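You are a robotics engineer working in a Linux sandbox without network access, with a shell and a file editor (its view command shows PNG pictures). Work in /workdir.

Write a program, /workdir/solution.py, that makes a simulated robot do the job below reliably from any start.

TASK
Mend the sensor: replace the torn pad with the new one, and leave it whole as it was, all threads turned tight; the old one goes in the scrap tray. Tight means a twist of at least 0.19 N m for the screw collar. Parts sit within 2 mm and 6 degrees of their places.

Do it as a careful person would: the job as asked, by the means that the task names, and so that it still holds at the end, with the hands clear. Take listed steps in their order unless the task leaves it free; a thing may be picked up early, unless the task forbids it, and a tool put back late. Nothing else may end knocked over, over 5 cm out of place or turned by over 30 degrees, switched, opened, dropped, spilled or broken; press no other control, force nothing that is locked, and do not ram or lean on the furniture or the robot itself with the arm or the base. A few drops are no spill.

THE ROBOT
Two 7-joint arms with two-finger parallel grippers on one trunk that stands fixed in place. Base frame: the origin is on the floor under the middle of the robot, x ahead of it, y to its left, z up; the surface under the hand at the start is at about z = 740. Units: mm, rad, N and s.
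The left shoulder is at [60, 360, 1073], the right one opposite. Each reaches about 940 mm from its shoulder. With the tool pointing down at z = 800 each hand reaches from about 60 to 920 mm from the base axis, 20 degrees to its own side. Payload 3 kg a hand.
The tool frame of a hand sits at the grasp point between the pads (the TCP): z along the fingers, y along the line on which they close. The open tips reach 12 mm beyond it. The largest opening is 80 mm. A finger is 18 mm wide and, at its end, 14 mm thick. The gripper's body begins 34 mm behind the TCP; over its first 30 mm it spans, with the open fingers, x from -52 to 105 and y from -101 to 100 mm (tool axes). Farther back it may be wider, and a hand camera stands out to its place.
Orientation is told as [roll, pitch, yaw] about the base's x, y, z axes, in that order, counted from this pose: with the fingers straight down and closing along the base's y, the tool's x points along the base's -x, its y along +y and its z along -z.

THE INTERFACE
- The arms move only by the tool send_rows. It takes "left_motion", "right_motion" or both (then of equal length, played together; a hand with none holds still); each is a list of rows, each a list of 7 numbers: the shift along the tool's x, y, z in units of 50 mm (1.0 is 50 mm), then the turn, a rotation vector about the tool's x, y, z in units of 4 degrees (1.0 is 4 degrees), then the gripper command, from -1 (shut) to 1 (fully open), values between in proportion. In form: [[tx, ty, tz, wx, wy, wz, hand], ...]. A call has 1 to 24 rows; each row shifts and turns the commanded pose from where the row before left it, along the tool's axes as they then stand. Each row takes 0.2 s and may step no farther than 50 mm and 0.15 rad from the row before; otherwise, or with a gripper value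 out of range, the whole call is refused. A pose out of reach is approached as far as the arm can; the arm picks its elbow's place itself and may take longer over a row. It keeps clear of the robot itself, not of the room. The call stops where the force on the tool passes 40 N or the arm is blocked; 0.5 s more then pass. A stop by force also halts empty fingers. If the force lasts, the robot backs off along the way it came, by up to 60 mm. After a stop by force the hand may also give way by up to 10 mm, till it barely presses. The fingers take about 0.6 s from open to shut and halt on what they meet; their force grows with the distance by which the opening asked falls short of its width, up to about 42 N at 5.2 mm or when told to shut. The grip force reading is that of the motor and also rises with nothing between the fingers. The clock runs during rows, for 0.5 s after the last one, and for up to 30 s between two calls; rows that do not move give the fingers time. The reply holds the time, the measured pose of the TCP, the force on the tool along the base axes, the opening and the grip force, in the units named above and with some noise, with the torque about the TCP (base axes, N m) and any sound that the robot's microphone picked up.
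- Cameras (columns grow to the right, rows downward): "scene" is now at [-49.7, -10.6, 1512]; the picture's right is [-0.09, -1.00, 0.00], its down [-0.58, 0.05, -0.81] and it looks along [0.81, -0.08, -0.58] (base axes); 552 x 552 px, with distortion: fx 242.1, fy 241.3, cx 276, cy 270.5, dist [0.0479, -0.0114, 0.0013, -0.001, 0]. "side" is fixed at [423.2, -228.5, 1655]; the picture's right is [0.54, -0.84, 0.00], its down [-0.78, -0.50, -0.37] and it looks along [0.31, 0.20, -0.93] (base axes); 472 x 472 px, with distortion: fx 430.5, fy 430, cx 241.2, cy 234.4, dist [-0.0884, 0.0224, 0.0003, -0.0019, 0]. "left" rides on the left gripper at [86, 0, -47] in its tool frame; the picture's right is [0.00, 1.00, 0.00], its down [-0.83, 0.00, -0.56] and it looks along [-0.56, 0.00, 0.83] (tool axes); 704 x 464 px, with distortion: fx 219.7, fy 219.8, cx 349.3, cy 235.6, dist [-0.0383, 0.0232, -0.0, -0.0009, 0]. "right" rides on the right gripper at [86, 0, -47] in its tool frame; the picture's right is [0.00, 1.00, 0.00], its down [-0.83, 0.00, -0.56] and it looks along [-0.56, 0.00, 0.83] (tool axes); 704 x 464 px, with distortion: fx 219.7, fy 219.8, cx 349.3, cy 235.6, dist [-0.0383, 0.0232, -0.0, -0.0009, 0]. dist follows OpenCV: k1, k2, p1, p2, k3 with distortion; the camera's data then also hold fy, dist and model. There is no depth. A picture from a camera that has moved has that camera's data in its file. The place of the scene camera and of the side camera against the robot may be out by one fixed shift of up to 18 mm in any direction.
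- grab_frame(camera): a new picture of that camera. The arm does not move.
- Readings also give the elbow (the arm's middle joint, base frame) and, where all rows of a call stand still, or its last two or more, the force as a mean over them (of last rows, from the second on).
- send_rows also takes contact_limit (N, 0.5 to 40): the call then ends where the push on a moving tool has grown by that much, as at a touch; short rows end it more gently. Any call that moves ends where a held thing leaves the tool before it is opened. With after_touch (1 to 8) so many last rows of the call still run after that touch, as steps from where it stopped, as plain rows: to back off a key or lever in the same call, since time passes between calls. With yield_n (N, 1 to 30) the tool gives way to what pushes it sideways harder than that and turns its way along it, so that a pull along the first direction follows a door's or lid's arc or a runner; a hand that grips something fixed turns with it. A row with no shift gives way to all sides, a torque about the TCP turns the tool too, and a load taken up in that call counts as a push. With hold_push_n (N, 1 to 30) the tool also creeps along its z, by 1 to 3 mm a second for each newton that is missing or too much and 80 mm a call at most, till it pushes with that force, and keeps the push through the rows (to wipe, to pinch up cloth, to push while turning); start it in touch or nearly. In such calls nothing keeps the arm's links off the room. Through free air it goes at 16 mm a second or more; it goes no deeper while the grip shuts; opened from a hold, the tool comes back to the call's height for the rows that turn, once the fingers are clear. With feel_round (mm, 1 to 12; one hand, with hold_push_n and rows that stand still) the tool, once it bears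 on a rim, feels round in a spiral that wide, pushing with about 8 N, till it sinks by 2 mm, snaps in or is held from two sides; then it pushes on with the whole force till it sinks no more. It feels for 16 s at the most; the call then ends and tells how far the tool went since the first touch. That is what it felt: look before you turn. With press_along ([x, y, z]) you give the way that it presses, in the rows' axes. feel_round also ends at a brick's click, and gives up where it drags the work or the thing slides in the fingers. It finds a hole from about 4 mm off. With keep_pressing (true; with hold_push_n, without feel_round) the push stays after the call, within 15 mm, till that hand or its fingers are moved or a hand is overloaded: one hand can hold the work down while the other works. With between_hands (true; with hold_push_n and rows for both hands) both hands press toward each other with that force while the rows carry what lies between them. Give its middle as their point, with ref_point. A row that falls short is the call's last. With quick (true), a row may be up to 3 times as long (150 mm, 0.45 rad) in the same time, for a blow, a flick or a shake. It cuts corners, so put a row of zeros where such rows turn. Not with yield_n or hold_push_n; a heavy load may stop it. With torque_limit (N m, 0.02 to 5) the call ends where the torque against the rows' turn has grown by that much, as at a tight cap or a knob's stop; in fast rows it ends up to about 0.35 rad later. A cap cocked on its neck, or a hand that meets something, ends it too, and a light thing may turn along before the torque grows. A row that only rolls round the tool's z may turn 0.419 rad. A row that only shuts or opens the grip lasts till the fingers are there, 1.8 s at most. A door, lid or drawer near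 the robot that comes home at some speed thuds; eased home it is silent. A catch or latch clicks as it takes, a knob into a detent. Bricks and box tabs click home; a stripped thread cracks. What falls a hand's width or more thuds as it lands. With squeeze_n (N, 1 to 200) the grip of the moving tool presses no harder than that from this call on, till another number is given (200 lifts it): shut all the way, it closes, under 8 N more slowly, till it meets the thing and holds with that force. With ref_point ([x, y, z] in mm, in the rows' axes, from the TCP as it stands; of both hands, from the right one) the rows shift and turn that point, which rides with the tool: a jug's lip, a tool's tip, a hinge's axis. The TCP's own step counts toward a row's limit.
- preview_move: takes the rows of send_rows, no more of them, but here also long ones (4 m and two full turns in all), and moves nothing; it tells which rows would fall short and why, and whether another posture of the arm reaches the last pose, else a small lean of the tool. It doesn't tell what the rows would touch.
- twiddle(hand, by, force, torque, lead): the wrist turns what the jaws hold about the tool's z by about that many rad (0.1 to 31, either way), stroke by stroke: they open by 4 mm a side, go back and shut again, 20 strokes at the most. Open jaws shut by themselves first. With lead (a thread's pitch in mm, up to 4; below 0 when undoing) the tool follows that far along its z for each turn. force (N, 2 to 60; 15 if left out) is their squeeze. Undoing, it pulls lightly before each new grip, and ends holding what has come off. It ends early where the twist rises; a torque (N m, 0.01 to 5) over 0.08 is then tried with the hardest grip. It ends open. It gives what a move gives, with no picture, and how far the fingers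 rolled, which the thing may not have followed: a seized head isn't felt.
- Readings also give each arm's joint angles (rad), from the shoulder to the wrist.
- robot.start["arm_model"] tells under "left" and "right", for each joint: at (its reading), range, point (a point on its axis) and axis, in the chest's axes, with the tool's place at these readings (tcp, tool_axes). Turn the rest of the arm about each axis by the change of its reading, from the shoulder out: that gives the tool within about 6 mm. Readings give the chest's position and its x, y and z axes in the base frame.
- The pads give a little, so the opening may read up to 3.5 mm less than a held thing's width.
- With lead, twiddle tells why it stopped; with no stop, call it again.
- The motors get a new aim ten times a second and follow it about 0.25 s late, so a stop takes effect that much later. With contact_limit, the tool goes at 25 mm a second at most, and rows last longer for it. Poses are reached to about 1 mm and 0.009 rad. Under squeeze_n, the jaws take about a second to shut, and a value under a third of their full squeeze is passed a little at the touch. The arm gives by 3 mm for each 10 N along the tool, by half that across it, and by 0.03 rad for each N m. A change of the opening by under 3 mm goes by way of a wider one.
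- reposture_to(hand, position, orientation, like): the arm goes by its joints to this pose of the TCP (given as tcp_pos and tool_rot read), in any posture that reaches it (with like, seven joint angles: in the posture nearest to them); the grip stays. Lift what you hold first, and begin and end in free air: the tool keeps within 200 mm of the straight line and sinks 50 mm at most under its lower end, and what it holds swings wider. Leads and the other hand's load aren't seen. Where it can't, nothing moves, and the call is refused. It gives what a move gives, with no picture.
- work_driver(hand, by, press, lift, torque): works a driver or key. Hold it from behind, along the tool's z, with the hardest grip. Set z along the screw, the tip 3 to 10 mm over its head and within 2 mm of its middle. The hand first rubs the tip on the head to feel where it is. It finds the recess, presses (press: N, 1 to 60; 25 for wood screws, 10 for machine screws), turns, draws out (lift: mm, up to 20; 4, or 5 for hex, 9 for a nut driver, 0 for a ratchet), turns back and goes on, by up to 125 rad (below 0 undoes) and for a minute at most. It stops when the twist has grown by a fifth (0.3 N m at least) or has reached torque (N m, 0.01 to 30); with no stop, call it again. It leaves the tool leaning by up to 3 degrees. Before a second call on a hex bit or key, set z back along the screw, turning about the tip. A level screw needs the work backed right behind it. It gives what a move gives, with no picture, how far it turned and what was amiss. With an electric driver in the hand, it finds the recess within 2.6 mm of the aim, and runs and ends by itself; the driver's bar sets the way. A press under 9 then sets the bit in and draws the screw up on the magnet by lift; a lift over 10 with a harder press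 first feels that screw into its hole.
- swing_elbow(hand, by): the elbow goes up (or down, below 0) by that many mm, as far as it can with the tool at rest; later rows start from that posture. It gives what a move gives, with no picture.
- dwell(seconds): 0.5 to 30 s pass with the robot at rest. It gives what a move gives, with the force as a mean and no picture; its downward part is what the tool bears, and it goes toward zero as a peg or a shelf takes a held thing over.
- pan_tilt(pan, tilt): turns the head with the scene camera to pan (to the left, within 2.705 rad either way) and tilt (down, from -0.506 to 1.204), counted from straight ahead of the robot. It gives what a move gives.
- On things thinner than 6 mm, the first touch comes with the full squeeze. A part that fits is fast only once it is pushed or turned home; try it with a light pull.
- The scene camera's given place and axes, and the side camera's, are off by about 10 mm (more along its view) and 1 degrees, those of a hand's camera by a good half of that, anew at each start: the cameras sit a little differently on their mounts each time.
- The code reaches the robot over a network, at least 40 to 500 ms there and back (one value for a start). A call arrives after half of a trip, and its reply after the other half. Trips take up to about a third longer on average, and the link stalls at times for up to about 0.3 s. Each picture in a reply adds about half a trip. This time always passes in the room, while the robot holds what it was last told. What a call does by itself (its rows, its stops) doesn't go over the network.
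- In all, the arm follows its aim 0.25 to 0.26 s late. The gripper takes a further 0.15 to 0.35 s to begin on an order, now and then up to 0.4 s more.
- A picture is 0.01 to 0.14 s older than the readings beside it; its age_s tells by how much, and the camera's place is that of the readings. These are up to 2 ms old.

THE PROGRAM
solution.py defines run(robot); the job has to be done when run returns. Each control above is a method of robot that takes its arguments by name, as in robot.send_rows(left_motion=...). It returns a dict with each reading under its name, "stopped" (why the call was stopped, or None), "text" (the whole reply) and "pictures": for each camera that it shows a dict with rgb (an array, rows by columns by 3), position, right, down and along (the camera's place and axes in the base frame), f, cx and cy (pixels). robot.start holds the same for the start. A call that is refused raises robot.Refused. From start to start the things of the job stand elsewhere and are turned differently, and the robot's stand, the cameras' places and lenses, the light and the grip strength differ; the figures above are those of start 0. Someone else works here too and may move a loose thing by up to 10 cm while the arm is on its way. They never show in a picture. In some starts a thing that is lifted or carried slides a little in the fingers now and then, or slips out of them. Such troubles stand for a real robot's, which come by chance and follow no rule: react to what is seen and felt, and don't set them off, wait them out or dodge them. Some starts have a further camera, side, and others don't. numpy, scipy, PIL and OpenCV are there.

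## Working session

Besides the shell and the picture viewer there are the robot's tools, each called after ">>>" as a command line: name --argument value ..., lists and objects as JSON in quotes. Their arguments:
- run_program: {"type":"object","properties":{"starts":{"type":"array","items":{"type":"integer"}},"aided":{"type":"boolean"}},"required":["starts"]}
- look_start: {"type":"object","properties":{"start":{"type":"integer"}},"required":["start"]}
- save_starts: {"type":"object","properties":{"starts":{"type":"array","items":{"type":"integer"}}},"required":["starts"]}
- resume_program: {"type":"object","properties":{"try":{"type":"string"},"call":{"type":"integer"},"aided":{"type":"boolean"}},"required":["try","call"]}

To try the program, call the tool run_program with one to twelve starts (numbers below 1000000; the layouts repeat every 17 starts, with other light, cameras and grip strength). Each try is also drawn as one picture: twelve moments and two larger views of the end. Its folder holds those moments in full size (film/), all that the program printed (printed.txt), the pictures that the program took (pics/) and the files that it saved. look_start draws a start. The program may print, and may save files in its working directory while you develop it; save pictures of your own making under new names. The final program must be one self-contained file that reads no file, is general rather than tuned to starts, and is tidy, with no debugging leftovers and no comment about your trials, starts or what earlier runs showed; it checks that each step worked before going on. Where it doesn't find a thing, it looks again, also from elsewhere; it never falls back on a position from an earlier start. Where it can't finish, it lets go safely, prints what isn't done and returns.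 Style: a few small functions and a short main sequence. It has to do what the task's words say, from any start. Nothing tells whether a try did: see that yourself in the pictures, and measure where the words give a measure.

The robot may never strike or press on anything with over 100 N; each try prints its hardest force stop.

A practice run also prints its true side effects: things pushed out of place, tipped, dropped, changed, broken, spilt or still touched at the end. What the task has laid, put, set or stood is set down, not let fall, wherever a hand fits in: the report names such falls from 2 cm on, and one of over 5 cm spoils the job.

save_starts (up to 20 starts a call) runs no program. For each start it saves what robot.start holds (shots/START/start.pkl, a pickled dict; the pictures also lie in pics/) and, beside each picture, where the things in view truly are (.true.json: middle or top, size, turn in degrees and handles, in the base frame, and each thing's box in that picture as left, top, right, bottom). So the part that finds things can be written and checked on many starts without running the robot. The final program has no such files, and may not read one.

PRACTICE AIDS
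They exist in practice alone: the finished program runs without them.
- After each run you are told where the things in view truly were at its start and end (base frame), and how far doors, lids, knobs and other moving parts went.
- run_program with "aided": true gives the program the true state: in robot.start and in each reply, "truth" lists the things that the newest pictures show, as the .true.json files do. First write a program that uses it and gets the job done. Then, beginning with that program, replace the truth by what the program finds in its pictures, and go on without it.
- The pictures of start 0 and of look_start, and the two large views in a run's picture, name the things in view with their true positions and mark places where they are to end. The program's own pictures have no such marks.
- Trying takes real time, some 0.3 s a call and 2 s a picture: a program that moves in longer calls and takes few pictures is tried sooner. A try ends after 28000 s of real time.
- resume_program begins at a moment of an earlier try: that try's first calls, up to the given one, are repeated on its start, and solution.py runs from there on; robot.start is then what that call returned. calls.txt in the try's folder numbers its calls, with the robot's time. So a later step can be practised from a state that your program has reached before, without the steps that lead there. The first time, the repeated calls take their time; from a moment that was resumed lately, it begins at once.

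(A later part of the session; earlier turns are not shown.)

```bash
cd /workdir; ls; ls dev; wc -l dev/main.py; cmp dev/main.py solution.py; sed -n 1,330p dev/main.py
```

```text
__pycache__
dev
lg.sh
list.py
mont.py
pics
runs
shots
solution.py
start0
contact.py
debug.py
e1.py
e10.py
e11.py
e2.py
e3.py
e4.py
e5.py
e6.py
e7.py
e8.py
e9.py
ed.py
flipdata.py
lib0.py
main.py
main_015.py
main_016.py
main_021.py
main_024.py
main_025.py
main_032.py
mounts.pkl
probe.py
runs.py
spotdata.py
t1.py
t10.py
t2.py
t3.py
t4.py
t5.py
t6.py
t7.py
t8.py
t9.py
tail.py
test_drop.py
test_flip.py
test_resume.py
tilts.sh
tools.py
v0.py
955 dev/main.py
"""Mends the touch sensor: collar, ring and torn pad come off, the new pad, ring and collar go on.

All parts are round, so each is found by fitting its profile to the edges in a hand camera's picture.
Lengths are in mm; a part's pose is its foot (the middle of its underside) and its axis."""
from collections import namedtuple
from contextlib import suppress

import cv2
import numpy as np
from scipy import ndimage, optimize
from scipy.spatial.transform import Rotation

UP = np.array([0., 0., 1.])
DOWN = np.diag([-1., 1., -1.])    # the tool's axes with the fingers pointing down
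TABLE_GUESS = 740.        # the table's height until it has been felt
TIPS = 12.3               # the fingertips' length beyond the TCP
TRAVEL = 120.             # the TCP's height over the table that clears all things on it
WIDEST = 80.              # the fingers' largest opening
PITCH, THREAD = 1.5, 4.5  # the pitch of the collar's thread, and its length
TIGHT = 0.3               # N m; well over the 0.19 that is asked for
STROKE = (-70., 90.)      # the yaws, in degrees, between which the hand turns the collar
TRAY_SIZE, TRAY_FLOOR, TRAY_RIM = (110., 140.), 4., 28.
PALM = np.array([[x, y, -34.] for x in (-52, 105) for y in (-101, 101)])    # its corners, in the tool's axes
STILL = np.zeros(3), np.zeros(3)

Pose = namedtuple('Pose', 'foot axis')


class Mishap(Exception):
    """A step went wrong; it may be tried again."""


# Geometry

def unit(v):
    return v / np.maximum(np.linalg.norm(v, axis=-1, keepdims=True), 1e-9)


def apart(a, b):
    """The distance in the table's plane."""
    return np.linalg.norm(np.asarray(a)[..., :2] - np.asarray(b)[..., :2], axis=-1)


def tilt(axis):
    return np.degrees(np.arccos(np.clip(axis[2], -1, 1)))


def turned(rotvec):
    return Rotation.from_rotvec(rotvec).as_matrix()


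def upright_to(axis):
    """The least turn that takes the vertical to axis."""
    cross = np.cross(UP, axis)
    sine = np.linalg.norm(cross)
    return turned((cross / sine if sine > 1e-6 else np.array([1., 0, 0])) * np.arctan2(sine, axis[2]))


def tool_axes(yaw=0., pitch=0., roll=0.):
    return Rotation.from_euler('xyz', [roll, pitch, yaw], degrees=True).as_matrix() @ DOWN


def yaw_of(axes):
    return np.degrees(np.arctan2(-axes[0, 1], axes[1, 1]))


def circle(radius, height, count=24):
    a = np.linspace(0, 2 * np.pi, count, endpoint=False)
    return np.stack([radius * np.cos(a), radius * np.sin(a), np.full(count, float(height))], 1)


class Shape:
    """A round part: its profile (radius, height), counter-clockwise, the corners that always show as edges,
    and the slope of its axis when it lies on its side."""

    def __init__(self, profile, marked, lying=0.):
        self.profile, self.marked, self.lying = np.array(profile, float), marked, lying
        self.radius, self.height = self.profile.max(0)
        solid = np.zeros((int(self.height * 4) + 4, int(self.radius * 4) + 4), np.uint8)
        cv2.fillPoly(solid, [np.round(self.profile * 4 + 1).astype(np.int32)], 1)
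        self.solid = cv2.erode(solid, np.ones((3, 3), np.uint8))

    def flipped(self, pose):
        return Pose(pose.foot + self.height * pose.axis, -pose.axis)

    def rim(self, pose):
        return circle(self.radius, self.height) @ upright_to(pose.axis).T + pose.foot

    def lowest(self, pose):
        """The height of the part's lowest point."""
        return pose.foot[2] + (self.profile @ [-np.hypot(*pose.axis[:2]), pose.axis[2]]).min()

    def resting(self, point, axis):
        """The pose with that axis in which the part rests on the point."""
        pose = Pose(point - self.height / 2 * axis, axis)
        return Pose(pose.foot + (point[2] - self.lowest(pose)) * UP, axis)

    def outline(self, eye, spacing):
        """Points and tangents of the edges that are seen from eye, all in the part's own frame."""
        far, bearing = np.hypot(*eye[:2]), np.arctan2(eye[1], eye[0])
        sides = np.roll(self.profile, -1, 0) - self.profile
        points, tangents = [], []
        for k, (r, z) in enumerate(self.profile):
            a = np.linspace(0, 2 * np.pi, int(2 * np.pi * r / spacing), endpoint=False)
            facing = [dz * (far * np.cos(a - bearing) - r) - dr * (eye[2] - z) for dr, dz in sides[[k - 1, k]]]
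            a = a[(facing[0] * facing[1] < 0) | (k in self.marked)]
            points.append(np.stack([r * np.cos(a), r * np.sin(a), np.full_like(a, z)], 1))
            tangents.append(np.stack([-np.sin(a), np.cos(a), 0 * a], 1))
            if sides[k, 1] > 5 and far > r:
                heights = z + np.arange(1, sides[k, 1] - 0.5, spacing * np.linalg.norm(eye) / far)
                for a in bearing + np.arccos(r / far) * np.array([-1, 1]):
                    points.append([r * np.cos(a), r * np.sin(a), 0] + heights[:, None] * UP)
                    tangents.append(np.tile(UP, (len(heights), 1)))
        points, tangents = np.vstack(points), np.vstack(tangents)
        rays = points[:, None] + unit(eye - points)[:, None] * np.arange(1, 70, 1.5)[:, None]
        rows = np.clip(np.round(rays[..., 2] * 4 + 1), 0, len(self.solid) - 1).astype(int)
        cols = np.clip(np.round(apart(rays, [0, 0]) * 4 + 1), 3, self.solid.shape[1] - 1).astype(int)
        seen = ~self.solid[rows, cols].any(1)
        return points[seen], tangents[seen]


# face: a circle (radius, height) that shows the part's colour; warmth: the range of log(red / blue) there;
# waist, grip: the heights over the foot where the fingers bear and where the TCP then is;
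# seat, entry: the foot's heights over the table in the sensor and at its mouth.
Part = namedtuple('Part', 'name shape face warmth waist grip seat entry', defaults=(0, 0, 0, 0))
BLUE, GREY, ORANGE = (-9, -0.6), (-0.45, 0.35), (0.38, 9)
PAD = Shape([(0, 0), (17.5, 0), (18.9, 1.4), (18.9, 13.4), (18, 14.3), (14.3, 14.3), (14.3, 27.2), (13.5, 29.2),
             (11.5, 30), (0, 30)], [3, 5], -0.3)
TORN_PAD = Part('torn pad', PAD, (10, 28), ORANGE, 10, 19, 52, 57)
NEW_PAD = Part('new pad', PAD, (16, 14), GREY, 10, 19, 52, 57)
RING = Part('clamp ring', Shape([(16.6, 0), (22.5, 0), (22.5, 9.2), (15.1, 9.2), (15.1, 1.5)], [2, 3]),
            (19, 9), ORANGE, 5, 13.3, 66, 82)
COLLAR = Part('screw collar', Shape([(25, 0), (27.3, 0), (28.4, 2), (28.4, 30.8), (26.4, 33.4), (18.2, 33.4),
                                     (18.2, 28.6), (25, 28.6)], [5]), (22.5, 33), BLUE, 17, 20, 46, 76)
SENSOR = Part('sensor', Shape([(0, 8.7), (29.7, 8.7), (29.7, 44.5), (28.5, 46), (28.6, 48.4), (28.6, 77), (26.6, 79),
                               (18.2, 79), (18.2, 75), (14.5, 75), (14.5, 79), (13.5, 81), (11.5, 82), (0, 82)],
                              [1, 4, 7]), (22.5, 79), BLUE)
SENSOR_BODY = (30, 12), (30, 24), (30, 35), (30, 46), (23, 57)    # circles (radius, height) round the bare sensor


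def grips(part, pose, yaw):
    """TCPs and tool axes that put the fingers round a part; first the straightest, and those nearest to that yaw."""
    end = pose.axis if pose.axis[2] > -0.7 else -pose.axis
    end = UP if tilt(end) < 8 else end
    options = []
    for side in circle(1, 0):
        across = unit(side - (side @ end) * end + 1e-6)
        for pitch in range(-126, 127, 7):
            axes = np.stack([np.cross(end, across), across, -end], 1) @ turned([0, np.radians(pitch), 0])
            point = pose.foot + part.waist * pose.axis - axes[:, 2] * (part.grip - part.waist if abs(pitch) < 15 else 3)
            tips = point[2] + TIPS * axes[2, 2] - 9 * abs(axes[2, 0])
            point[2] += max(0, part.shape.lowest(pose) + part.grip - TIPS - tips)
            if -85 < yaw_of(axes) < 121 and axes[2, 2] < -0.6:
                options.append((abs(yaw_of(axes) - yaw) + 8 * abs(pitch) + 300 * abs(across[2]), point, axes))
    return [option[1:] for option in sorted(options, key=lambda option: option[0])]


# Pictures

def sample(image, pixels, outside=0.):
    return cv2.remap(image, pixels.astype(np.float32), None, cv2.INTER_LINEAR, borderValue=(outside,) * 4)


class View:
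    """A picture, freed of distortion, with its camera's place (mount: its shift and turn from the given place)."""

    def __init__(self, pic, mount):
        self.f, self.c = np.array([pic['f'], pic.get('fy', pic['f'])]), np.array([pic['cx'], pic['cy']])
        matrix = np.array([[self.f[0], 0, self.c[0]], [0, self.f[1], self.c[1]], [0, 0, 1]])
        rgb = np.asarray(pic['rgb'], np.float32)
        maps = cv2.initUndistortRectifyMap(matrix, np.array(pic.get('dist', np.zeros(5)), float), None, matrix,
                                           rgb.shape[1::-1], cv2.CV_32FC1)
        self.rgb = np.clip(cv2.remap(rgb, *maps, cv2.INTER_CUBIC, borderMode=cv2.BORDER_REPLICATE), 0, 255)
        axes = Rotation.from_matrix(np.array([pic['right'], pic['down'], pic['along']]).T).as_matrix()
        self.given = np.array(pic['position'], float), axes
        self.set_mount(mount)
        soft = cv2.GaussianBlur(self.rgb, (0, 0), 0.7)
        grey = soft.mean(2, keepdims=True)
        tones = np.dstack([grey, 2 * (soft - grey)])
        level = 32 * (cv2.GaussianBlur(grey, (0, 0), 6)[..., None] + 12)
        self.slope = [cv2.Scharr(tones, -1, 1, 0) / level, cv2.Scharr(tones, -1, 0, 1) / level]
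        gx, gy = self.slope
        xx, yy, xy = (cv2.GaussianBlur((a * b).sum(2), (0, 0), 0.8) for a, b in ((gx, gx), (gy, gy), (gx, gy)))
        self.grain = np.dstack([xx - yy, 2 * xy]) / (xx + yy + 0.015 ** 2)[..., None]
        ratios = np.log(soft[..., :1] + 4) - np.log(soft[..., 1:] + 4)
        self.redness, self.warmth = np.moveaxis(ratios - np.median(ratios, (0, 1)), 2, 0).copy()

    def set_mount(self, mount):
        eye, axes = self.given
        self.eye, self.axes = eye + axes @ mount[:3], axes @ turned(mount[3:])

    def project(self, points):
        local = (points - self.eye) @ self.axes
        return local[..., :2] / np.maximum(local[..., 2:], 1) * self.f + self.c

    def on_plane(self, pixel, z):
        ray = np.append((np.asarray(pixel) - self.c) / self.f, 1) @ self.axes.T
        return self.eye + ray * (z - self.eye[2]) / min(ray[2], -1e-3)

    def across(self, pixels, normals):
        """How steeply the tones change along the normals."""
        gx, gy = (sample(slope, pixels) for slope in self.slope)
        return np.linalg.norm(gx * normals[..., :1] + gy * normals[..., 1:], axis=-1)

    def shows_colour(self, part, pose):
        face = self.project(circle(*part.face) @ upright_to(pose.axis).T + pose.foot)
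        return part.warmth[0] < np.median(sample(self.warmth, face[None])) < part.warmth[1]


def edges(view, shape, pose, spacing=2.):
    """A part's seen edges: the points in its own frame, their pixels and their normals in the picture."""
    frame = upright_to(pose.axis)
    points, tangents = shape.outline((view.eye - pose.foot) @ frame, spacing)
    pixels = view.project(points @ frame.T + pose.foot)
    along = unit(view.project((points + 0.1 * tangents) @ frame.T + pose.foot) - pixels)
    return points, pixels, along[:, ::-1] * [1, -1]


def snap_to_edges(view, pixels, normals, reach):
    """The picture's edge next to each pixel, with a weight for how sure it is."""
    steps = np.arange(-reach - 0.5, reach + 0.6, 0.25)
    steep = view.across(pixels[:, None] + normals[:, None] * steps[:, None], normals[:, None])
    steep = ndimage.gaussian_filter1d(steep, 1.5, axis=1, mode='nearest')
    peak = (steep[:, 1:-1] >= steep[:, :-2]) & (steep[:, 1:-1] > steep[:, 2:])
    worth = peak * steep[:, 1:-1] / (steep[:, 1:-1] + 0.03) * np.exp(-0.5 * (steps[1:-1] / reach) ** 2)
    return pixels + normals * steps[worth.argmax(1) + 1, None], worth.max(1)


def agreement(view, shape, pose):
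    """From 0 (as by chance) to 1: how well the picture's edges run along the part's."""
    _, pixels, normals = edges(view, shape, pose)
    near = pixels[:, None] + normals[:, None] * np.array([-1, 0, 1.])[:, None]
    across, along = (view.across(near, n[:, None]) ** 2 for n in (normals, normals[:, ::-1] * [1, -1]))
    return float(((across - along).sum(1) / ((across + along).sum(1) + 3 * 0.012 ** 2)).mean())


def adjust(views, shape, pose_of, start, spread, reaches=(5, 3, 2, 1.5, 1.5)):
    """Fits parameters, each known to within its spread, till the edges of pose_of(parameters) lie on those seen."""
    start, spread = np.array(start, float), np.array(spread, float)
    x = np.zeros(len(start))
    for reach in reaches:
        pose = pose_of(start + x * spread)
        matches = []
        for view in views:
            points, pixels, normals = edges(view, shape, pose)
            matches.append((view, points, normals, *snap_to_edges(view, pixels, normals, reach)))

        def misses(x):
            foot, axis = pose_of(start + x * spread)
            frame = turned(np.cross(pose.axis, axis)) @ upright_to(pose.axis)
            return np.concatenate([((view.project(points @ frame.T + foot) - found) * normals).sum(1)
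                                   for view, points, normals, found, _ in matches])

        sure = np.concatenate([match[4] for match in matches])
        for _ in range(3):
            miss = misses(x)
            slopes = np.stack([(misses(x + 1e-3 * e) - miss) / 1e-3 for e in np.eye(len(x))], 1)
            weighted = slopes.T * (sure / (1 + (2.5 * miss / reach) ** 2) ** 2)
            x = x - np.linalg.solve(weighted @ slopes + np.eye(len(x)), weighted @ miss + x)
    return start + x * spread


def fit(views, shape, guesses, rise=2., lean=0.03):
    """The agreement and pose of the best fit from these guesses; rise and lean: how unsure height and axis are."""
    fits = []
    for guess in guesses:
        def pose_of(p):
            return Pose(p[:3], upright_to(guess.axis) @ unit(np.append(p[3:], 1)))
        pose = pose_of(adjust(views, shape, pose_of, [*guess.foot, 0, 0], [5, 5, rise, lean, lean]))
        fits.append((min(agreement(view, shape, pose) for view in views), pose))
    return max(fits, key=lambda found: found[0])


def way_up(view, shape, pose):
    """This pose or its flip, whichever has its edges nearer to those of a close picture; for ends that look alike."""
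    def misfit(guess):
        _, pixels, normals = edges(view, shape, fit([view], shape, [guess], rise=3)[1])
        found, sure = snap_to_edges(view, pixels, normals, 2.5)
        return np.average(((found - pixels) ** 2).sum(1), weights=sure + 1e-6)

    return min(pose, shape.flipped(pose), key=misfit)


def candidates(view, part, near, within):
    """The poses that suit the picture best, with the axis and height of near and within so many mm of it."""
    rows, cols = view.warmth.shape
    tile, rim = 20, 200
    padded = np.pad(view.grain, ((rim, rim), (rim, rim), (0, 0)))
    windows = np.lib.stride_tricks.sliding_window_view(padded, (tile, tile), (0, 1))
    scores = np.zeros((rows + tile, cols + tile), np.float32)
    for v in range(0, rows, tile):
        for u in range(0, cols, tile):
            foot = view.on_plane((u + tile / 2, v + tile / 2), near.foot[2])
            scale = np.linalg.norm(foot - view.eye) / view.f[0]
            if apart(foot, near.foot) > within + tile * scale or scale > 2.8:
                continue
            _, pixels, n = edges(view, part.shape, Pose(foot, near.axis), max(2., 2 * scale))
            corner = np.clip(np.round(pixels - tile / 2).astype(int) + rim, 0, [cols + rim, rows + rim])
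            wanted = np.stack([n[:, 0] ** 2 - n[:, 1] ** 2, 2 * n[:, 0] * n[:, 1]], 1) / len(n)
            scores[v:v + tile, u:u + tile] = np.tensordot(wanted, windows[corner[:, 1], corner[:, 0]], 2)
    peaks = np.argwhere((scores == ndimage.maximum_filter(scores, 7)) & (scores > 0.1))
    peaks = sorted(peaks, key=lambda peak: -scores[tuple(peak)])[:40]
    poses = [Pose(view.on_plane(peak[::-1], near.foot[2]), near.axis) for peak in peaks]
    return [pose for pose in poses if view.shows_colour(part, pose)][:4 + within // 50]


def spot(views, part, guesses, rise=2.):
    """The best fit from these guesses if all pictures show the part there, else None. Standing is likeliest."""
    fits = [fit(views, part.shape, [guess], rise, 0.02 if abs(guess.axis[2]) > 0.99 else 0.15) for guess in guesses]
    fits = [(score + 0.02 * pose.axis[2] + 0.05 * (abs(pose.axis[2]) > 0.998), pose)
            for score, pose in fits if score > 0.6 and views[0].shows_colour(part, pose)]
    return max(fits, key=lambda found: found[0])[1] if fits else None


def fit_mount(views, part, near):
    """The camera's mount and the part's foot, from several views of the part as it stands at the height of near."""
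    seen = []
    for view in views:
        view.set_mount(np.zeros(6))
        guesses = [guess for rise in range(-20, 21, 8)
                   for guess in candidates(view, part, Pose(near + rise * UP, UP), 30)[:1]]
        if not guesses:
            raise Mishap(f'the {part.name} was lost from sight')
        seen.append((fit([view], part.shape, guesses, 8, 1e-4)[1].foot - view.eye) @ view.axes)

    def pose_of(p):
        for view in views:
            view.set_mount(p[2:])
        return Pose(np.append(p[:2], near[2]), UP)
```

```bash
cd /workdir; sed -n 330,660p dev/main.py
```

```text
    def misses(p):
        foot = pose_of(p).foot
        offsets = [(foot - view.eye) @ view.axes - at for view, at in zip(views, seen)]
        return np.concatenate(offsets + [p[2:] / spread[2:]])

    spread = np.array([10, 10, 5, 5, 10, 0.01, 0.01, 0.01])
    start = optimize.least_squares(misses, np.append(near[:2], np.zeros(6)), x_scale=spread).x
    p = adjust(views, part.shape, pose_of, start, spread, (3, 2, 1.5, 1.5))
    pose = pose_of(p)
    if min(agreement(view, part.shape, pose) for view in views) < 0.65:
        raise Mishap(f'the views of the {part.name} do not agree')
    return p[2:], pose.foot


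def table_grid(middle, half, step):
    steps = np.arange(-half, half + 1, step)
    return middle + np.stack([*np.meshgrid(steps, steps, indexing='ij'), np.zeros((len(steps),) * 2)], 2)


def spot_tray(view, near):
    """The middle of the red tray's floor, or None; near lies on the table. Its plan is red at both foot and rim."""
    grid = table_grid(near, 500, 2.)
    red = np.logical_and(*(sample(view.redness, view.project(grid + z * UP)) > 0.55 for z in (2, TRAY_RIM - 2)))
    red = cv2.morphologyEx(red.astype(np.uint8), cv2.MORPH_CLOSE, np.ones((7, 7), np.uint8))
    for contour in cv2.findContours(red, cv2.RETR_EXTERNAL, cv2.CHAIN_APPROX_SIMPLE)[0]:
        (col, row), size, _ = cv2.minAreaRect(contour)
        if np.abs(2 * np.sort(size) - TRAY_SIZE).max() < 22:
            return grid[round(row), round(col)] + TRAY_FLOOR * UP
    return None


def free_room(view, grid):
    """For each point of a grid on the table, how far the nearest edge or unseen place is."""
    steep = np.sqrt(sum((slope ** 2).sum(2) for slope in view.slope))
    cluttered = sample(cv2.dilate(steep, np.ones((2, 2))), view.project(grid), outside=1.) > 0.04
    return ndimage.distance_transform_edt(np.pad(~cluttered, 1))[1:-1, 1:-1] * apart(grid[0, 0], grid[0, 1])


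# The robot

class Hand:
    """One arm with its gripper and camera."""

    def __init__(self, robot, side):
        self.robot, self.side = robot, side
        self.shoulder = np.array([60., 360. if side == 'left' else -360., 1073.])
        self.mount, self.calibrated = np.zeros(6), False
        self.opening, self.stopped = WIDEST, None
        self.note(robot.start)

    def note(self, reply):
        self.at = np.array(reply[f'{self.side}_tcp_pos'], float)
        self.axes = tool_axes(*np.degrees(reply[f'{self.side}_tool_rot'])[::-1])
        self.width, self.twist = reply[f'{self.side}_grip_width'], reply[f'{self.side}_wrist_torque'][2]

    def spare_reach(self, point, axes=DOWN):
        """By how much the arm is short of being stretched, with the TCP at point."""
        wrist = point - 207 * axes[:, 2]
        return 714 - np.hypot(apart(wrist, self.shoulder) - 88, wrist[..., 2] - self.shoulder[2])

    def look(self):
        return View(self.robot.grab_frame(camera=self.side)['pictures'][self.side], self.mount)

    def send(self, steps, **limits):
        """Plays steps (a shift in mm and a turn in rad, along the tool's axes); tells whether none was stopped."""
        rows = [[*map(float, np.divide(shift, 50)), *map(float, np.degrees(turn) / 4), 2 * self.opening / WIDEST - 1]
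                for shift, turn in steps]
        for first in range(0, len(rows), 24):
            reply = self.robot.send_rows(**{f'{self.side}_motion': rows[first:first + 24]}, **limits)
            self.note(reply)
            self.stopped = reply['stopped']
            if self.stopped:
                return False
        return True

    def glide(self, point, axes=None, step=40., **limits):
        """Goes straight to a pose; tells whether it was not stopped."""
        shift = point - self.at
        turn = np.zeros(3) if axes is None else Rotation.from_matrix(self.axes.T @ axes).as_rotvec()
        turn = turn * (np.linalg.norm(turn) > 0.012)
        count = int(max(np.linalg.norm(shift) / step, np.linalg.norm(turn) / 0.14)) + 1
        steps = [(shift / count @ self.axes @ turned(turn * k / count), turn / count) for k in range(count)]
        return self.send(steps + [STILL] * 2, **limits)

    def go(self, point, axes=None, within=6., step=40.):
        """Goes to a pose through free air, and corrects what is left over."""
        for _ in range(3):
            if not self.glide(point, axes, step):
                raise Mishap(self.stopped)
            if np.linalg.norm(self.at - point) < within:
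                return
        if np.linalg.norm(self.at - point) > 6:
            raise Mishap(f'the {self.side} arm fell short of its aim')

    def feel(self, point, step=1.5, force=4):
        """Moves gently; tells whether it met something."""
        return not self.glide(point, step=step, contact_limit=force)

    def pull(self, rise):
        """Pulls up lightly; tells whether what is held came along."""
        start = self.at
        self.feel(start + rise * UP, step=2.5, force=8)
        return self.at[2] > start[2] + 2.5

    def jaws(self, opening):
        self.opening = min(opening, WIDEST)
        self.send([STILL], squeeze_n=25)

    def roll(self, degrees, step, sink=0., **limits):
        """Turns clockwise about the tool's axis while sinking by so many mm; tells whether it was not stopped."""
        count = int(np.ceil(abs(degrees) / step))
        return self.send([(UP * sink / count, UP * np.radians(degrees) / count)] * count, **limits)

    def travel(self, point, axes, lowest):
        """Goes to a pose by a way that stays at or over the height lowest till it is over the pose."""
        if self.at[2] < lowest - 6 and apart(self.at, point) > 8:
            self.go(np.append(self.at[:2], lowest), step=25)
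        if point[2] < lowest - 6 and apart(self.at, point) > 8:
            self.go(np.append(point[:2], lowest), axes)
        self.go(point, axes)


class Survey:
    """Finds the things on the table with the hand cameras, and keeps what is known of them."""

    def __init__(self, robot):
        self.hands = [Hand(robot, 'right'), Hand(robot, 'left')]    # the first one works on the sensor
        self.hand = self.hands[0]
        self.table, self.sensor = TABLE_GUESS, None
        self.poses = {}
        self.held = None       # the part in the working hand
        self.fallen = False    # whether the part that is sought may have fallen

    def over(self, point, height):
        return np.append(point[:2], self.table + height)

    def seat(self, part):
        return self.over(self.sensor, part.seat)

    def on_sensor(self, pose):
        return apart(pose.foot, self.sensor) < 15

    def safe_height(self):
        """The TCP's height at which a held part clears the sensor even if it has slid down to the fingertips."""
        return max(TRAVEL, self.held.entry + self.held.shape.height + TIPS + 15) if self.held else TRAVEL

    def travel(self, point, axes=DOWN):
        self.hand.travel(point, axes, self.table + self.safe_height())

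    def park(self, hand):
        hand.travel(self.over(hand.shoulder * 1.5 + [330, 0, 0], 320), DOWN, self.table + TRAVEL)

    def use(self, hand):
        """Makes this hand the working one, with the other out of its way."""
        if hand is not self.hand:
            self.park(self.hand)
            self.hand = hand

    def look_over(self, point, height):
        """A picture from that height in which the point lies well in view, taken from as near as the hand gets."""
        aim = self.over(point, height) - [0.2 * height, 0, 0]
        aim[:2] += unit(aim[:2] - self.hand.shoulder[:2]) * min(self.hand.spare_reach(aim) - 5, 0)
        self.travel(aim)
        return self.hand.look()

    def views_around(self, point, height=260.):
        """Pictures of the table from over the point, then from places round it."""
        for shift in [(0, 0), (50, -130), (-110, -130), (-110, 110), (50, 130), (-60, -280), (-60, 260)]:
            yield self.look_over(point[:2] + shift, height)

    def stances(self, part, point):
        """The ways in which a part may rest on the table: standing, or after a fall upside down, lying or leaning."""
        fallen = [-UP, *unit(circle(1, part.shape.lying, 16)), *unit(circle(1, 3, 4))] if self.fallen else []
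        return [part.shape.resting(self.over(point, 0), axis) for axis in [UP] + fallen]

    def perches(self, part):
        """The ways in which a fallen part may have come to rest in the sensor or on its mouth."""
        level = [Pose(self.seat(part) + rise * UP, UP) for rise in (0, 4, 8, 12, 20)]
        askew = [Pose(self.seat(part) + rise * UP, axis) for rise in (6, 14, 26) for axis in unit(circle(1, 2.5, 6))]
        axes = unit(np.vstack([-UP] + [circle(1, slope, 16) for slope in (-0.3, 0, 0.4, 1)]))
        tipped = [part.shape.resting(self.over(self.sensor, part.entry - 6), axis) for axis in axes]
        return level + askew + tipped if self.fallen else []

    def search(self, part, views, places):
        """The part's pose from the next view that shows it; places: poses, each with how far from it to look.

        A second picture from the side tells a real part from a printed one."""
        hand = self.hand
        others = [pose.foot for other, pose in self.poses.items() if other is not part and not self.on_sensor(pose)]
        for view in views:
            aside = np.copysign(0.3 * (hand.at[2] - self.table) + 15, hand.shoulder[1] - hand.at[1])
            hand.go(hand.at + [0, aside, 0])
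            guesses = [guess for near, within in places for guess in candidates(view, part, near, within)
                       if all(apart(guess.foot, other) > 25 for other in others)]
            pose = spot([view, hand.look()], part, guesses, 2 + 2 * self.fallen if hand.calibrated else 8)
            if pose is not None:
                return pose
        return None

    def look_closely(self, part, near):
        places = [(near, 30)] + [(pose, 110 if self.fallen else 30) for pose in self.stances(part, near.foot)]
        places += [(pose, 15) for pose in self.perches(part)]
        return self.search(part, [self.look_over(near.foot + [40, 0, 0], TRAVEL)], places)

    def find(self, part):
        """Looks for a part closely where it was last, then all over the table and closely at what is seen there."""
        last = self.poses.get(part)
        pose = last and self.look_closely(part, last)
        middle = last.foot if last else self.sensor - [0, 60, 0]
        views = self.views_around(middle, 220)
        while pose is None:
            seen = self.search(part, views, [(stance, 500) for stance in self.stances(part, middle)])
            if seen is None:
                raise Mishap(f'the {part.name} was not found')
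            pose = self.look_closely(part, seen)
        self.poses[part] = pose
        return pose

    def calibrate(self, part, foot):
        """Finds how the working hand's camera sits, from views round a standing part; returns the part's foot."""
        hand, low = self.hand, max(part.shape.height, PAD.height) + 28
        views = [self.look_over(foot + [50, 0, 0], low + 70)]
        near = spot(views, part, candidates(views[0], part, Pose(foot, UP), 30), rise=8)
        if near is None:
            raise Mishap(f'the {part.name} was lost from sight')
        for yaw in (75, 0, -70):
            self.travel(self.over(near.foot, low), tool_axes(yaw))
            views.append(hand.look())
        hand.mount, foot = fit_mount(views, part, self.over(near.foot, 0))
        if part is SENSOR:
            self.feel_table(foot)
            hand.mount, foot = fit_mount(views, part, self.over(foot, 0))
        hand.calibrated = True
        return foot

    def feel_table(self, foot):
        """Finds the table's height by touching the collar's top with the fingertips."""
        hand, top = self.hand, SENSOR.face[1] + TIPS
        hand.jaws(42)
        hand.go(self.over(foot, top + 12), DOWN)
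        if not hand.feel(self.over(foot, top - 14), step=1):
            raise Mishap('the fingers did not meet the collar')
        self.table = hand.at[2] - top
        hand.go(self.over(foot, top + 12))

    def find_sensor(self):
        self.park(self.hands[1])
        middle = self.over([650., 0.], 0)
        pose = self.search(SENSOR, self.views_around(middle, 300), [(Pose(middle, UP), 500)])
        if pose is None:
            raise Mishap('the sensor was not found')
        if self.hand.spare_reach(self.over(pose.foot, TRAVEL)) < 10:
            self.hands.reverse()
            self.use(self.hands[0])
        self.sensor = self.calibrate(SENSOR, self.over(pose.foot, 0))
        self.poses = {part: Pose(self.seat(part), UP) for part in (COLLAR, RING, TORN_PAD)}

    def find_tray(self):
        for view in self.views_around(self.sensor + [-30, 100, 0]):
            middle = spot_tray(view, self.sensor)
            if middle is not None:
                return middle
        raise Mishap('the scrap tray was not found')

    def tray_near(self, point):
        """The middle of the tray's floor as seen from over this point, or None."""
        return spot_tray(self.look_over(point + [32, 0, 0], 160), self.sensor)

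    def find_free_place(self, hands, wanted=75):
        """A clear place on the table, on the near side of the sensor, that these hands reach; wanted: its radius."""
        grid = table_grid(self.sensor - [100, 0, 0], 300, 2.)
        ahead, aside = np.moveaxis(grid - self.sensor, 2, 0)[:2]
        suitable = (ahead < -100) | ((ahead < 0) & (np.abs(aside) > 150))
        suitable &= np.all([hand.spare_reach(grid) > 40 for hand in hands], 0)
        for view in self.views_around(self.sensor - [110, 0, 0]):
            room = np.min([free_room(view, grid)] + [apart(grid, pose.foot) - 30 for pose in self.poses.values()], 0)
            free = suitable & (room > 55)
            if free.any():
                worth = np.minimum(room, wanted) - 0.15 * apart(grid, self.sensor)
                return grid[free][worth[free].argmax()]
        raise Mishap('there is no free place on the table')

    def in_tray(self, part):
        foot = self.find(part).foot
        tray = self.tray_near(foot)
        return tray is not None and apart(foot, tray) < 50

    def seated(self, part):
        """Whether two pictures show the part in its place in the sensor."""
        seat, views = self.seat(part), []
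        for yaw in (70, -20):
            self.travel(self.over(seat, TRAVEL), tool_axes(yaw))
            views.append(self.hand.look())
        score, pose = fit(views, part.shape, [Pose(seat + rise * UP, UP) for rise in (0, 4)])
        if score < 0.6 or not views[0].shows_colour(part, pose):
            return False
        self.poses[part] = pose
        return apart(pose.foot, seat) < 1.8 and abs(pose.foot[2] - seat[2]) < 2.2 and tilt(pose.axis) < 4


class Handling(Survey):
    """Takes parts, carries them and sets them down."""

    def __init__(self, robot):
        super().__init__(robot)
        self.hold = None    # the held part's pose in the tool's axes
        self.attempt = 0    # at the present step; each favours another way to grip

    def approach(self, hand, part):
        """The first grip that the arm reaches with the gripper clear of the table, the sensor and the other parts."""
        pose = self.poses[part]
        rims = [self.sensor + circle(radius, height) for radius, height in SENSOR_BODY]
        rims += [other.shape.rim(place) for other, place in self.poses.items() if other is not part]
        for point, axes in grips(part, pose, (0, 45, -45, 90)[self.attempt % 4]):
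            x, y, z = ((np.vstack(rims) - point) @ axes).T
            in_way = (x > -56) & (x < 109) & (np.abs(y) < 105) & (z < -32)
            if not self.on_sensor(pose):
                in_way |= (np.abs(x) < 12) & (np.abs(y) < part.shape.radius + 28) & (z < TIPS)
            over_table = (point + PALM @ axes.T)[:, 2].min() > self.table + 4 + 10 * max(self.attempt - 2, 0)
            if over_table and hand.spare_reach(point, axes) > 0 and not in_way.any():
                return point, axes
        return None

    def taker(self, part, wanted):
        """The wanted hand, unless the other gets at the part better. To calibrate on, a part has to stand free."""
        def fitness(hand):
            usable = hand.calibrated or (apart(pose.foot, self.sensor) > 95 and tilt(pose.axis) < 8)
            return usable and self.approach(hand, part) is not None, hand.spare_reach(pose.foot) > -10, hand is wanted

        pose = self.poses.get(part)
```

```bash
cd /workdir; sed -n 660,960p dev/main.py
```

```text
        pose = self.poses.get(part)
        return wanted if pose is None else max(self.hands, key=fitness)

    def grasp(self, part):
        """Takes hold of a part that was just found, looking again on the way down."""
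        hand, pose, grip = self.hand, self.poses[part], self.approach(self.hand, part)
        if grip is None:
            raise Mishap(f'the gripper cannot get at the {part.name}')
        (point, axes), views = grip, []
        hand.jaws(2 * part.shape.radius + 22)
        self.travel(point + (34 if tilt(-axes[:, 2]) < 15 else 60) * UP, axes)
        for height in (5, 0):
            views.append(hand.look())
            guesses = [pose, part.shape.flipped(pose)] if self.fallen else [pose]
            score, seen = fit(views, part.shape, guesses, rise=0.5 + self.fallen)
            shift = seen.foot - pose.foot + part.shape.height / 2 * (seen.axis - pose.axis)
            if score < 0.55 or np.linalg.norm(shift) > 6:
                raise Mishap(f'the {part.name} is no longer where it was seen')
            too_deep = max(0, self.seat(part)[2] - seen.foot[2]) * UP * (apart(seen.foot, self.sensor) < 4)
            point, pose = point + shift + too_deep, Pose(seen.foot + too_deep, seen.axis)
            if hand.feel(point + height * UP, step=3) and hand.at[2] > point[2] + height + 2.5:
                raise Mishap(f'the fingers met something on the way to the {part.name}')
        if abs(hand.at[2] - point[2]) > 0.8:
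            hand.feel(np.append(hand.at[:2], point[2]))
        if part is RING and (self.fallen or not self.on_sensor(pose)):
            pose = way_up(views[-1], part.shape, pose)
        self.close_on(part, pose)

    def close_on(self, part, pose):
        """Shuts the fingers, which centre the part between them."""
        hand = self.hand
        hand.jaws(0)
        self.held, self.hold = part, Pose((pose.foot - hand.at) @ hand.axes * [1, 0, 1], pose.axis @ hand.axes)
        self.check_grip()

    def check_grip(self):
        if abs(self.hand.width - 2 * self.held.shape.radius) > 3.5:
            raise Mishap(f'the {self.held.name} is not rightly between the fingers')

    def held_pose(self):
        return Pose(self.hand.at + self.hand.axes @ self.hold.foot, self.hand.axes @ self.hold.axis)

    def look_at_hold(self):
        """Measures how the held part now sits in the fingers."""
        hand, shape, (foot, axis) = self.hand, self.held.shape, self.held_pose()
        self.check_grip()
        slid = [Pose(foot + hand.axes @ [x, 0, z], axis) for x in (0, -4, 4) for z in np.arange(0, shape.height, 4)]
        swung = [Pose(hand.at + swing @ (pose.foot - hand.at), swing @ axis)
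                 for pose in slid for swing in (turned(hand.axes[:, 1] * angle) for angle in (-0.2, 0.2))]
        views = [hand.look()]
        straight, askew = fit(views, shape, slid, lean=0.015), fit(views, shape, swung, lean=0.05)
        score, pose = askew if askew[0] > straight[0] + 0.1 else straight
        if score < 0.5:
            raise Mishap(f'the {self.held.name} has shifted in the fingers')
        self.hold = Pose((pose.foot - hand.at) @ hand.axes, pose.axis @ hand.axes)

    def standing_hold(self, point, yaw):
        """The TCP and tool axes with which the held part rests on that point, as nearly on end as the palm allows."""
        end = self.hold.axis if self.hold.axis[2] < 0.7 else -self.hold.axis
        turn = -Rotation.from_matrix(upright_to(tool_axes(yaw) @ end)).as_rotvec()
        most = np.radians(45 if end[0] > 0 else 22)
        axes = turned(turn * most / max(np.linalg.norm(turn), most)) @ tool_axes(yaw)
        return self.held.shape.resting(point, axes @ self.hold.axis).foot - axes @ self.hold.foot, axes

    def lift(self):
        """Pulls the held part up lightly till it would be clear of the sensor, then on to a safe height."""
        hand, clear = self.hand, self.hand.at[2] + self.held.entry - self.held.seat
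        while hand.at[2] < clear:
            if not hand.pull(clear + 4 - hand.at[2]):
                raise Mishap(f'the {self.held.name} did not come away')
            self.check_grip()
        hand.go(self.over(hand.at, self.safe_height()), step=20)
        self.check_grip()

    def bring_over(self, goal, yaw=0.):
        """Carries the held part till it hangs over goal, and looks at it there."""
        point, axes = self.standing_hold(goal, yaw)
        self.travel(self.over(point, self.safe_height()), axes)
        self.look_at_hold()

    def lower(self, goal, clearance, yaw=0.):
        """Lowers the held part onto goal, by touch from that clearance on; returns how far it stays above."""
        point, axes = self.standing_hold(goal, yaw)
        self.travel(point + (clearance + 9) * UP, axes)
        for height in np.arange(clearance + 3, -16, -7):
            if self.hand.feel(point + height * UP):
                self.check_grip()
                return self.hand.at[2] - point[2]
        raise Mishap(f'the {self.held.name} met nothing to stand on')

    def release(self):
        hand, part = self.hand, self.held
        self.poses[part], self.held = self.held_pose(), None
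        hand.jaws(hand.width + 16)
        hand.go(self.over(hand.at, TRAVEL), step=20)

    def set_down(self, place, clearance=8):
        self.bring_over(place)
        if self.lower(place, clearance) > 10:
            raise Mishap(f'the {self.held.name} met something on its way down')
        self.release()

    def let_go(self):
        """After a mishap: sets down what is still held, on a free place if it hangs in the air, opens and rises."""
        hand, part = self.hand, self.held
        hand.send([STILL] * 2)
        if part is not None:
            pose = self.held_pose()
            if hand.width > 5 and part.shape.lowest(pose) > self.table + (part.entry if self.on_sensor(pose) else 8):
                with suppress(Mishap):
                    self.travel(self.find_free_place([hand]) + TRAVEL * UP)
            if hand.width > 5:
                hand.feel(self.over(hand.at, TIPS - 3), step=3)
            pose, self.held = self.held_pose(), None
            self.poses[part] = Pose(self.seat(part) if self.on_sensor(pose) else self.over(pose.foot, 0), UP)
        hand.jaws(max(hand.width + 16, 60))
        hand.glide(np.append(hand.at[:2], max(hand.at[2], self.table + TRAVEL)), step=20)

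    def turn_over(self):
        """Passes the held part to the other hand, which takes it by its other end."""
        part, giver, taker = self.held, self.hand, self.hands[self.hand is self.hands[0]]
        try:
            for hand in (giver, taker):
                side = np.sign(hand.shoulder[1])
                hand.travel(self.over([480, 72 * side], 240), tool_axes(0, 45 * side, -90 * side), self.table + 240)
            pose = self.held_pose()
            taker.jaws(2 * part.shape.radius + 22)
            taker.go(pose.foot + (part.grip + 40) * pose.axis, within=1.5)
            if not taker.feel(pose.foot + part.grip * pose.axis, step=3):
                taker.jaws(0)
            if abs(taker.width - giver.width) > 3:
                taker.jaws(WIDEST)
                raise Mishap(f'the other hand did not get the {part.name}')
            self.hand = taker
            self.close_on(part, pose)
            giver.jaws(WIDEST)
        finally:
            for hand in (taker, giver):
                hand.glide(hand.at - 110 * hand.axes[:, 2], step=20)
            self.park(giver if self.hand is taker else taker)
            self.travel(self.hand.at)
        self.check_grip()


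class Repair(Handling):
    """The steps of the job."""

    def grip_collar(self, yaw):
        """Takes a new hold of the collar on the sensor, with the hand turned to that yaw."""
        hand, point = self.hand, self.seat(COLLAR) + (COLLAR.grip + 2) * UP
        self.held = None
        hand.jaws(74)
        if hand.at[2] > point[2] + 10:
            self.travel(point + 30 * UP, tool_axes(yaw))
            if hand.feel(point, step=4):
                raise Mishap('the fingers met something on the way to the collar')
        elif not hand.roll(yaw_of(hand.axes) - yaw, 20):
            raise Mishap('the hand was stopped while turning back')
        if np.linalg.norm(hand.at - point) > 1:
            hand.go(point, tool_axes(yaw), within=1.5)
        self.close_on(COLLAR, Pose(self.seat(COLLAR) + THREAD * UP, UP))

    def unscrew(self, caught):
        """Undoes the collar stroke by stroke, with a light pull, till it comes away.

        One that is caught at the thread's mouth has to be turned in a little first."""
        hand, stroke = self.hand, STROKE[1] - STROKE[0]
        for count in range(14):
            self.grip_collar(STROKE[0] + 50 * caught)
            if caught:
                hand.roll(50, 10, torque_limit=0.2)
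            caught = not hand.roll(-stroke, 20, -PITCH * stroke / 360 - 1.5, torque_limit=0.25 if count else 2)
            if hand.pull(6):
                return
        raise Mishap('the collar did not come off')

    def tighten(self):
        """Turns the held collar down till it bears, then on in small steps till it is tight."""
        hand, stroke = self.hand, STROKE[1] - STROKE[0]
        for _ in range(14):
            if not hand.roll(stroke, 10, PITCH * stroke / 360, torque_limit=0.15):
                break
            self.grip_collar(STROKE[1])
        self.grip_collar(30)
        twists = [0, 0]
        for _ in range(40):
            hand.roll(1.5, 1.5)
            twists.append(hand.twist)
            if np.mean(twists[-3:]) > TIGHT:
                return
        raise Mishap('the collar did not come tight')

    def take(self, part, wanted):
        """Finds a part and lifts it, with the wanted hand if that gets at it."""
        for _ in range(2):
            self.use(self.taker(part, wanted))
            pose = self.find(part)
            if self.taker(part, wanted) is self.hand:
                break
        if not self.hand.calibrated:
            self.poses[part] = Pose(self.calibrate(part, self.over(pose.foot, 0)), UP)
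        rise = pose.foot[2] - self.seat(part)[2]
        if part is COLLAR and apart(pose.foot, self.sensor) < 4 and rise < THREAD + 2.5 and tilt(pose.axis) < 8:
            self.unscrew(caught=rise > THREAD - 2)
        else:
            self.grasp(part)
        self.lift()

    def pick(self, part, hand):
        """Lifts a part by its top with this hand. If it has to be taken otherwise, it is first stood in the open."""
        for _ in range(5):
            self.take(part, hand)
            straight = tilt(-self.hold.axis) < 5
            if straight and self.hand is hand:
                return
            place = self.find_free_place(self.hands, 120)
            if tilt(self.hold.axis) < 5:
                self.turn_over()
            self.set_down(place, 30)
            self.fallen |= not straight
        raise Mishap(f'the {part.name} could not be stood up')

    def set_aside(self, part, for_both=False):
        """Stands a part on a free place; for_both: on one that both hands reach."""
        place = self.find_free_place(self.hands if for_both else self.hands[:1])
        self.pick(part, self.hands[0])
        self.set_down(place)

    def scrap(self, part):
        """Stands a part in the tray, which is looked at again just before."""
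        if self.fallen and self.in_tray(part):
            return
        tray = self.find_tray()
        hand = max(self.hands, key=lambda each: min(each.spare_reach(tray), 10))
        if self.taker(part, hand) is not hand:
            self.set_aside(part, for_both=True)
        self.pick(part, hand)
        for _ in range(3):
            seen = self.tray_near(tray)
            tray, before = self.find_tray() if seen is None else seen, tray
            if apart(tray, before) < 20:
                break
        self.set_down(tray, 20)
        if not self.in_tray(part):
            raise Mishap(f'the {part.name} is not seen in the tray')

    def put_on(self, part):
        """Sets a part into its seat, feeling round where it catches on a rim; the collar is then screwed tight."""
        self.pick(part, self.hands[0])
        seat, depth = self.seat(part), part.entry - part.seat
        yaw, play = (STROKE[1], THREAD + 2) if part is COLLAR else (0, 2)
        for _ in range(3):
            self.bring_over(seat, yaw)
            if self.hold.foot[2] > part.grip + 8:
                raise Mishap(f'the {part.name} has slid too far in the fingers')
            if self.lower(seat, depth, yaw) > play:
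                self.hand.send([STILL] * 2, hold_push_n=5, feel_round=3)
            if self.held_pose().foot[2] < seat[2] + play:
                break
        if part is COLLAR:
            self.tighten()
        self.release()
        if not self.seated(part):
            raise Mishap(f'the {part.name} does not sit in its place')

    def persist(self, step, *what):
        """Tries a step till it has worked, a few times at most."""
        for attempt in range(6):
            self.attempt, self.fallen = attempt, attempt > 0
            try:
                return step(*what)
            except Mishap as mishap:
                print(f'Trouble: {mishap}.')
                self.let_go()
        raise Mishap('it went wrong too often')


def run(robot):
    repair = Repair(robot)
    steps = [('find the sensor', repair.find_sensor),
             ('take off the collar', repair.set_aside, COLLAR),
             ('take off the ring', repair.set_aside, RING),
             ('put the torn pad in the tray', repair.scrap, TORN_PAD),
             ('fit the new pad', repair.put_on, NEW_PAD),
             ('fit the ring', repair.put_on, RING),
             ('screw the collar tight', repair.put_on, COLLAR)]
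    try:
        while steps:
            repair.persist(*steps[0][1:])
            steps.pop(0)
        repair.park(repair.hand)
    except (Mishap, robot.Refused) as trouble:
        print(f'Gave up: {trouble}.')
        with suppress(robot.Refused):
            repair.let_go()
    print('Not done: ' + ', '.join(step[0] for step in steps) + '.' if steps else 'The sensor is mended.')
```

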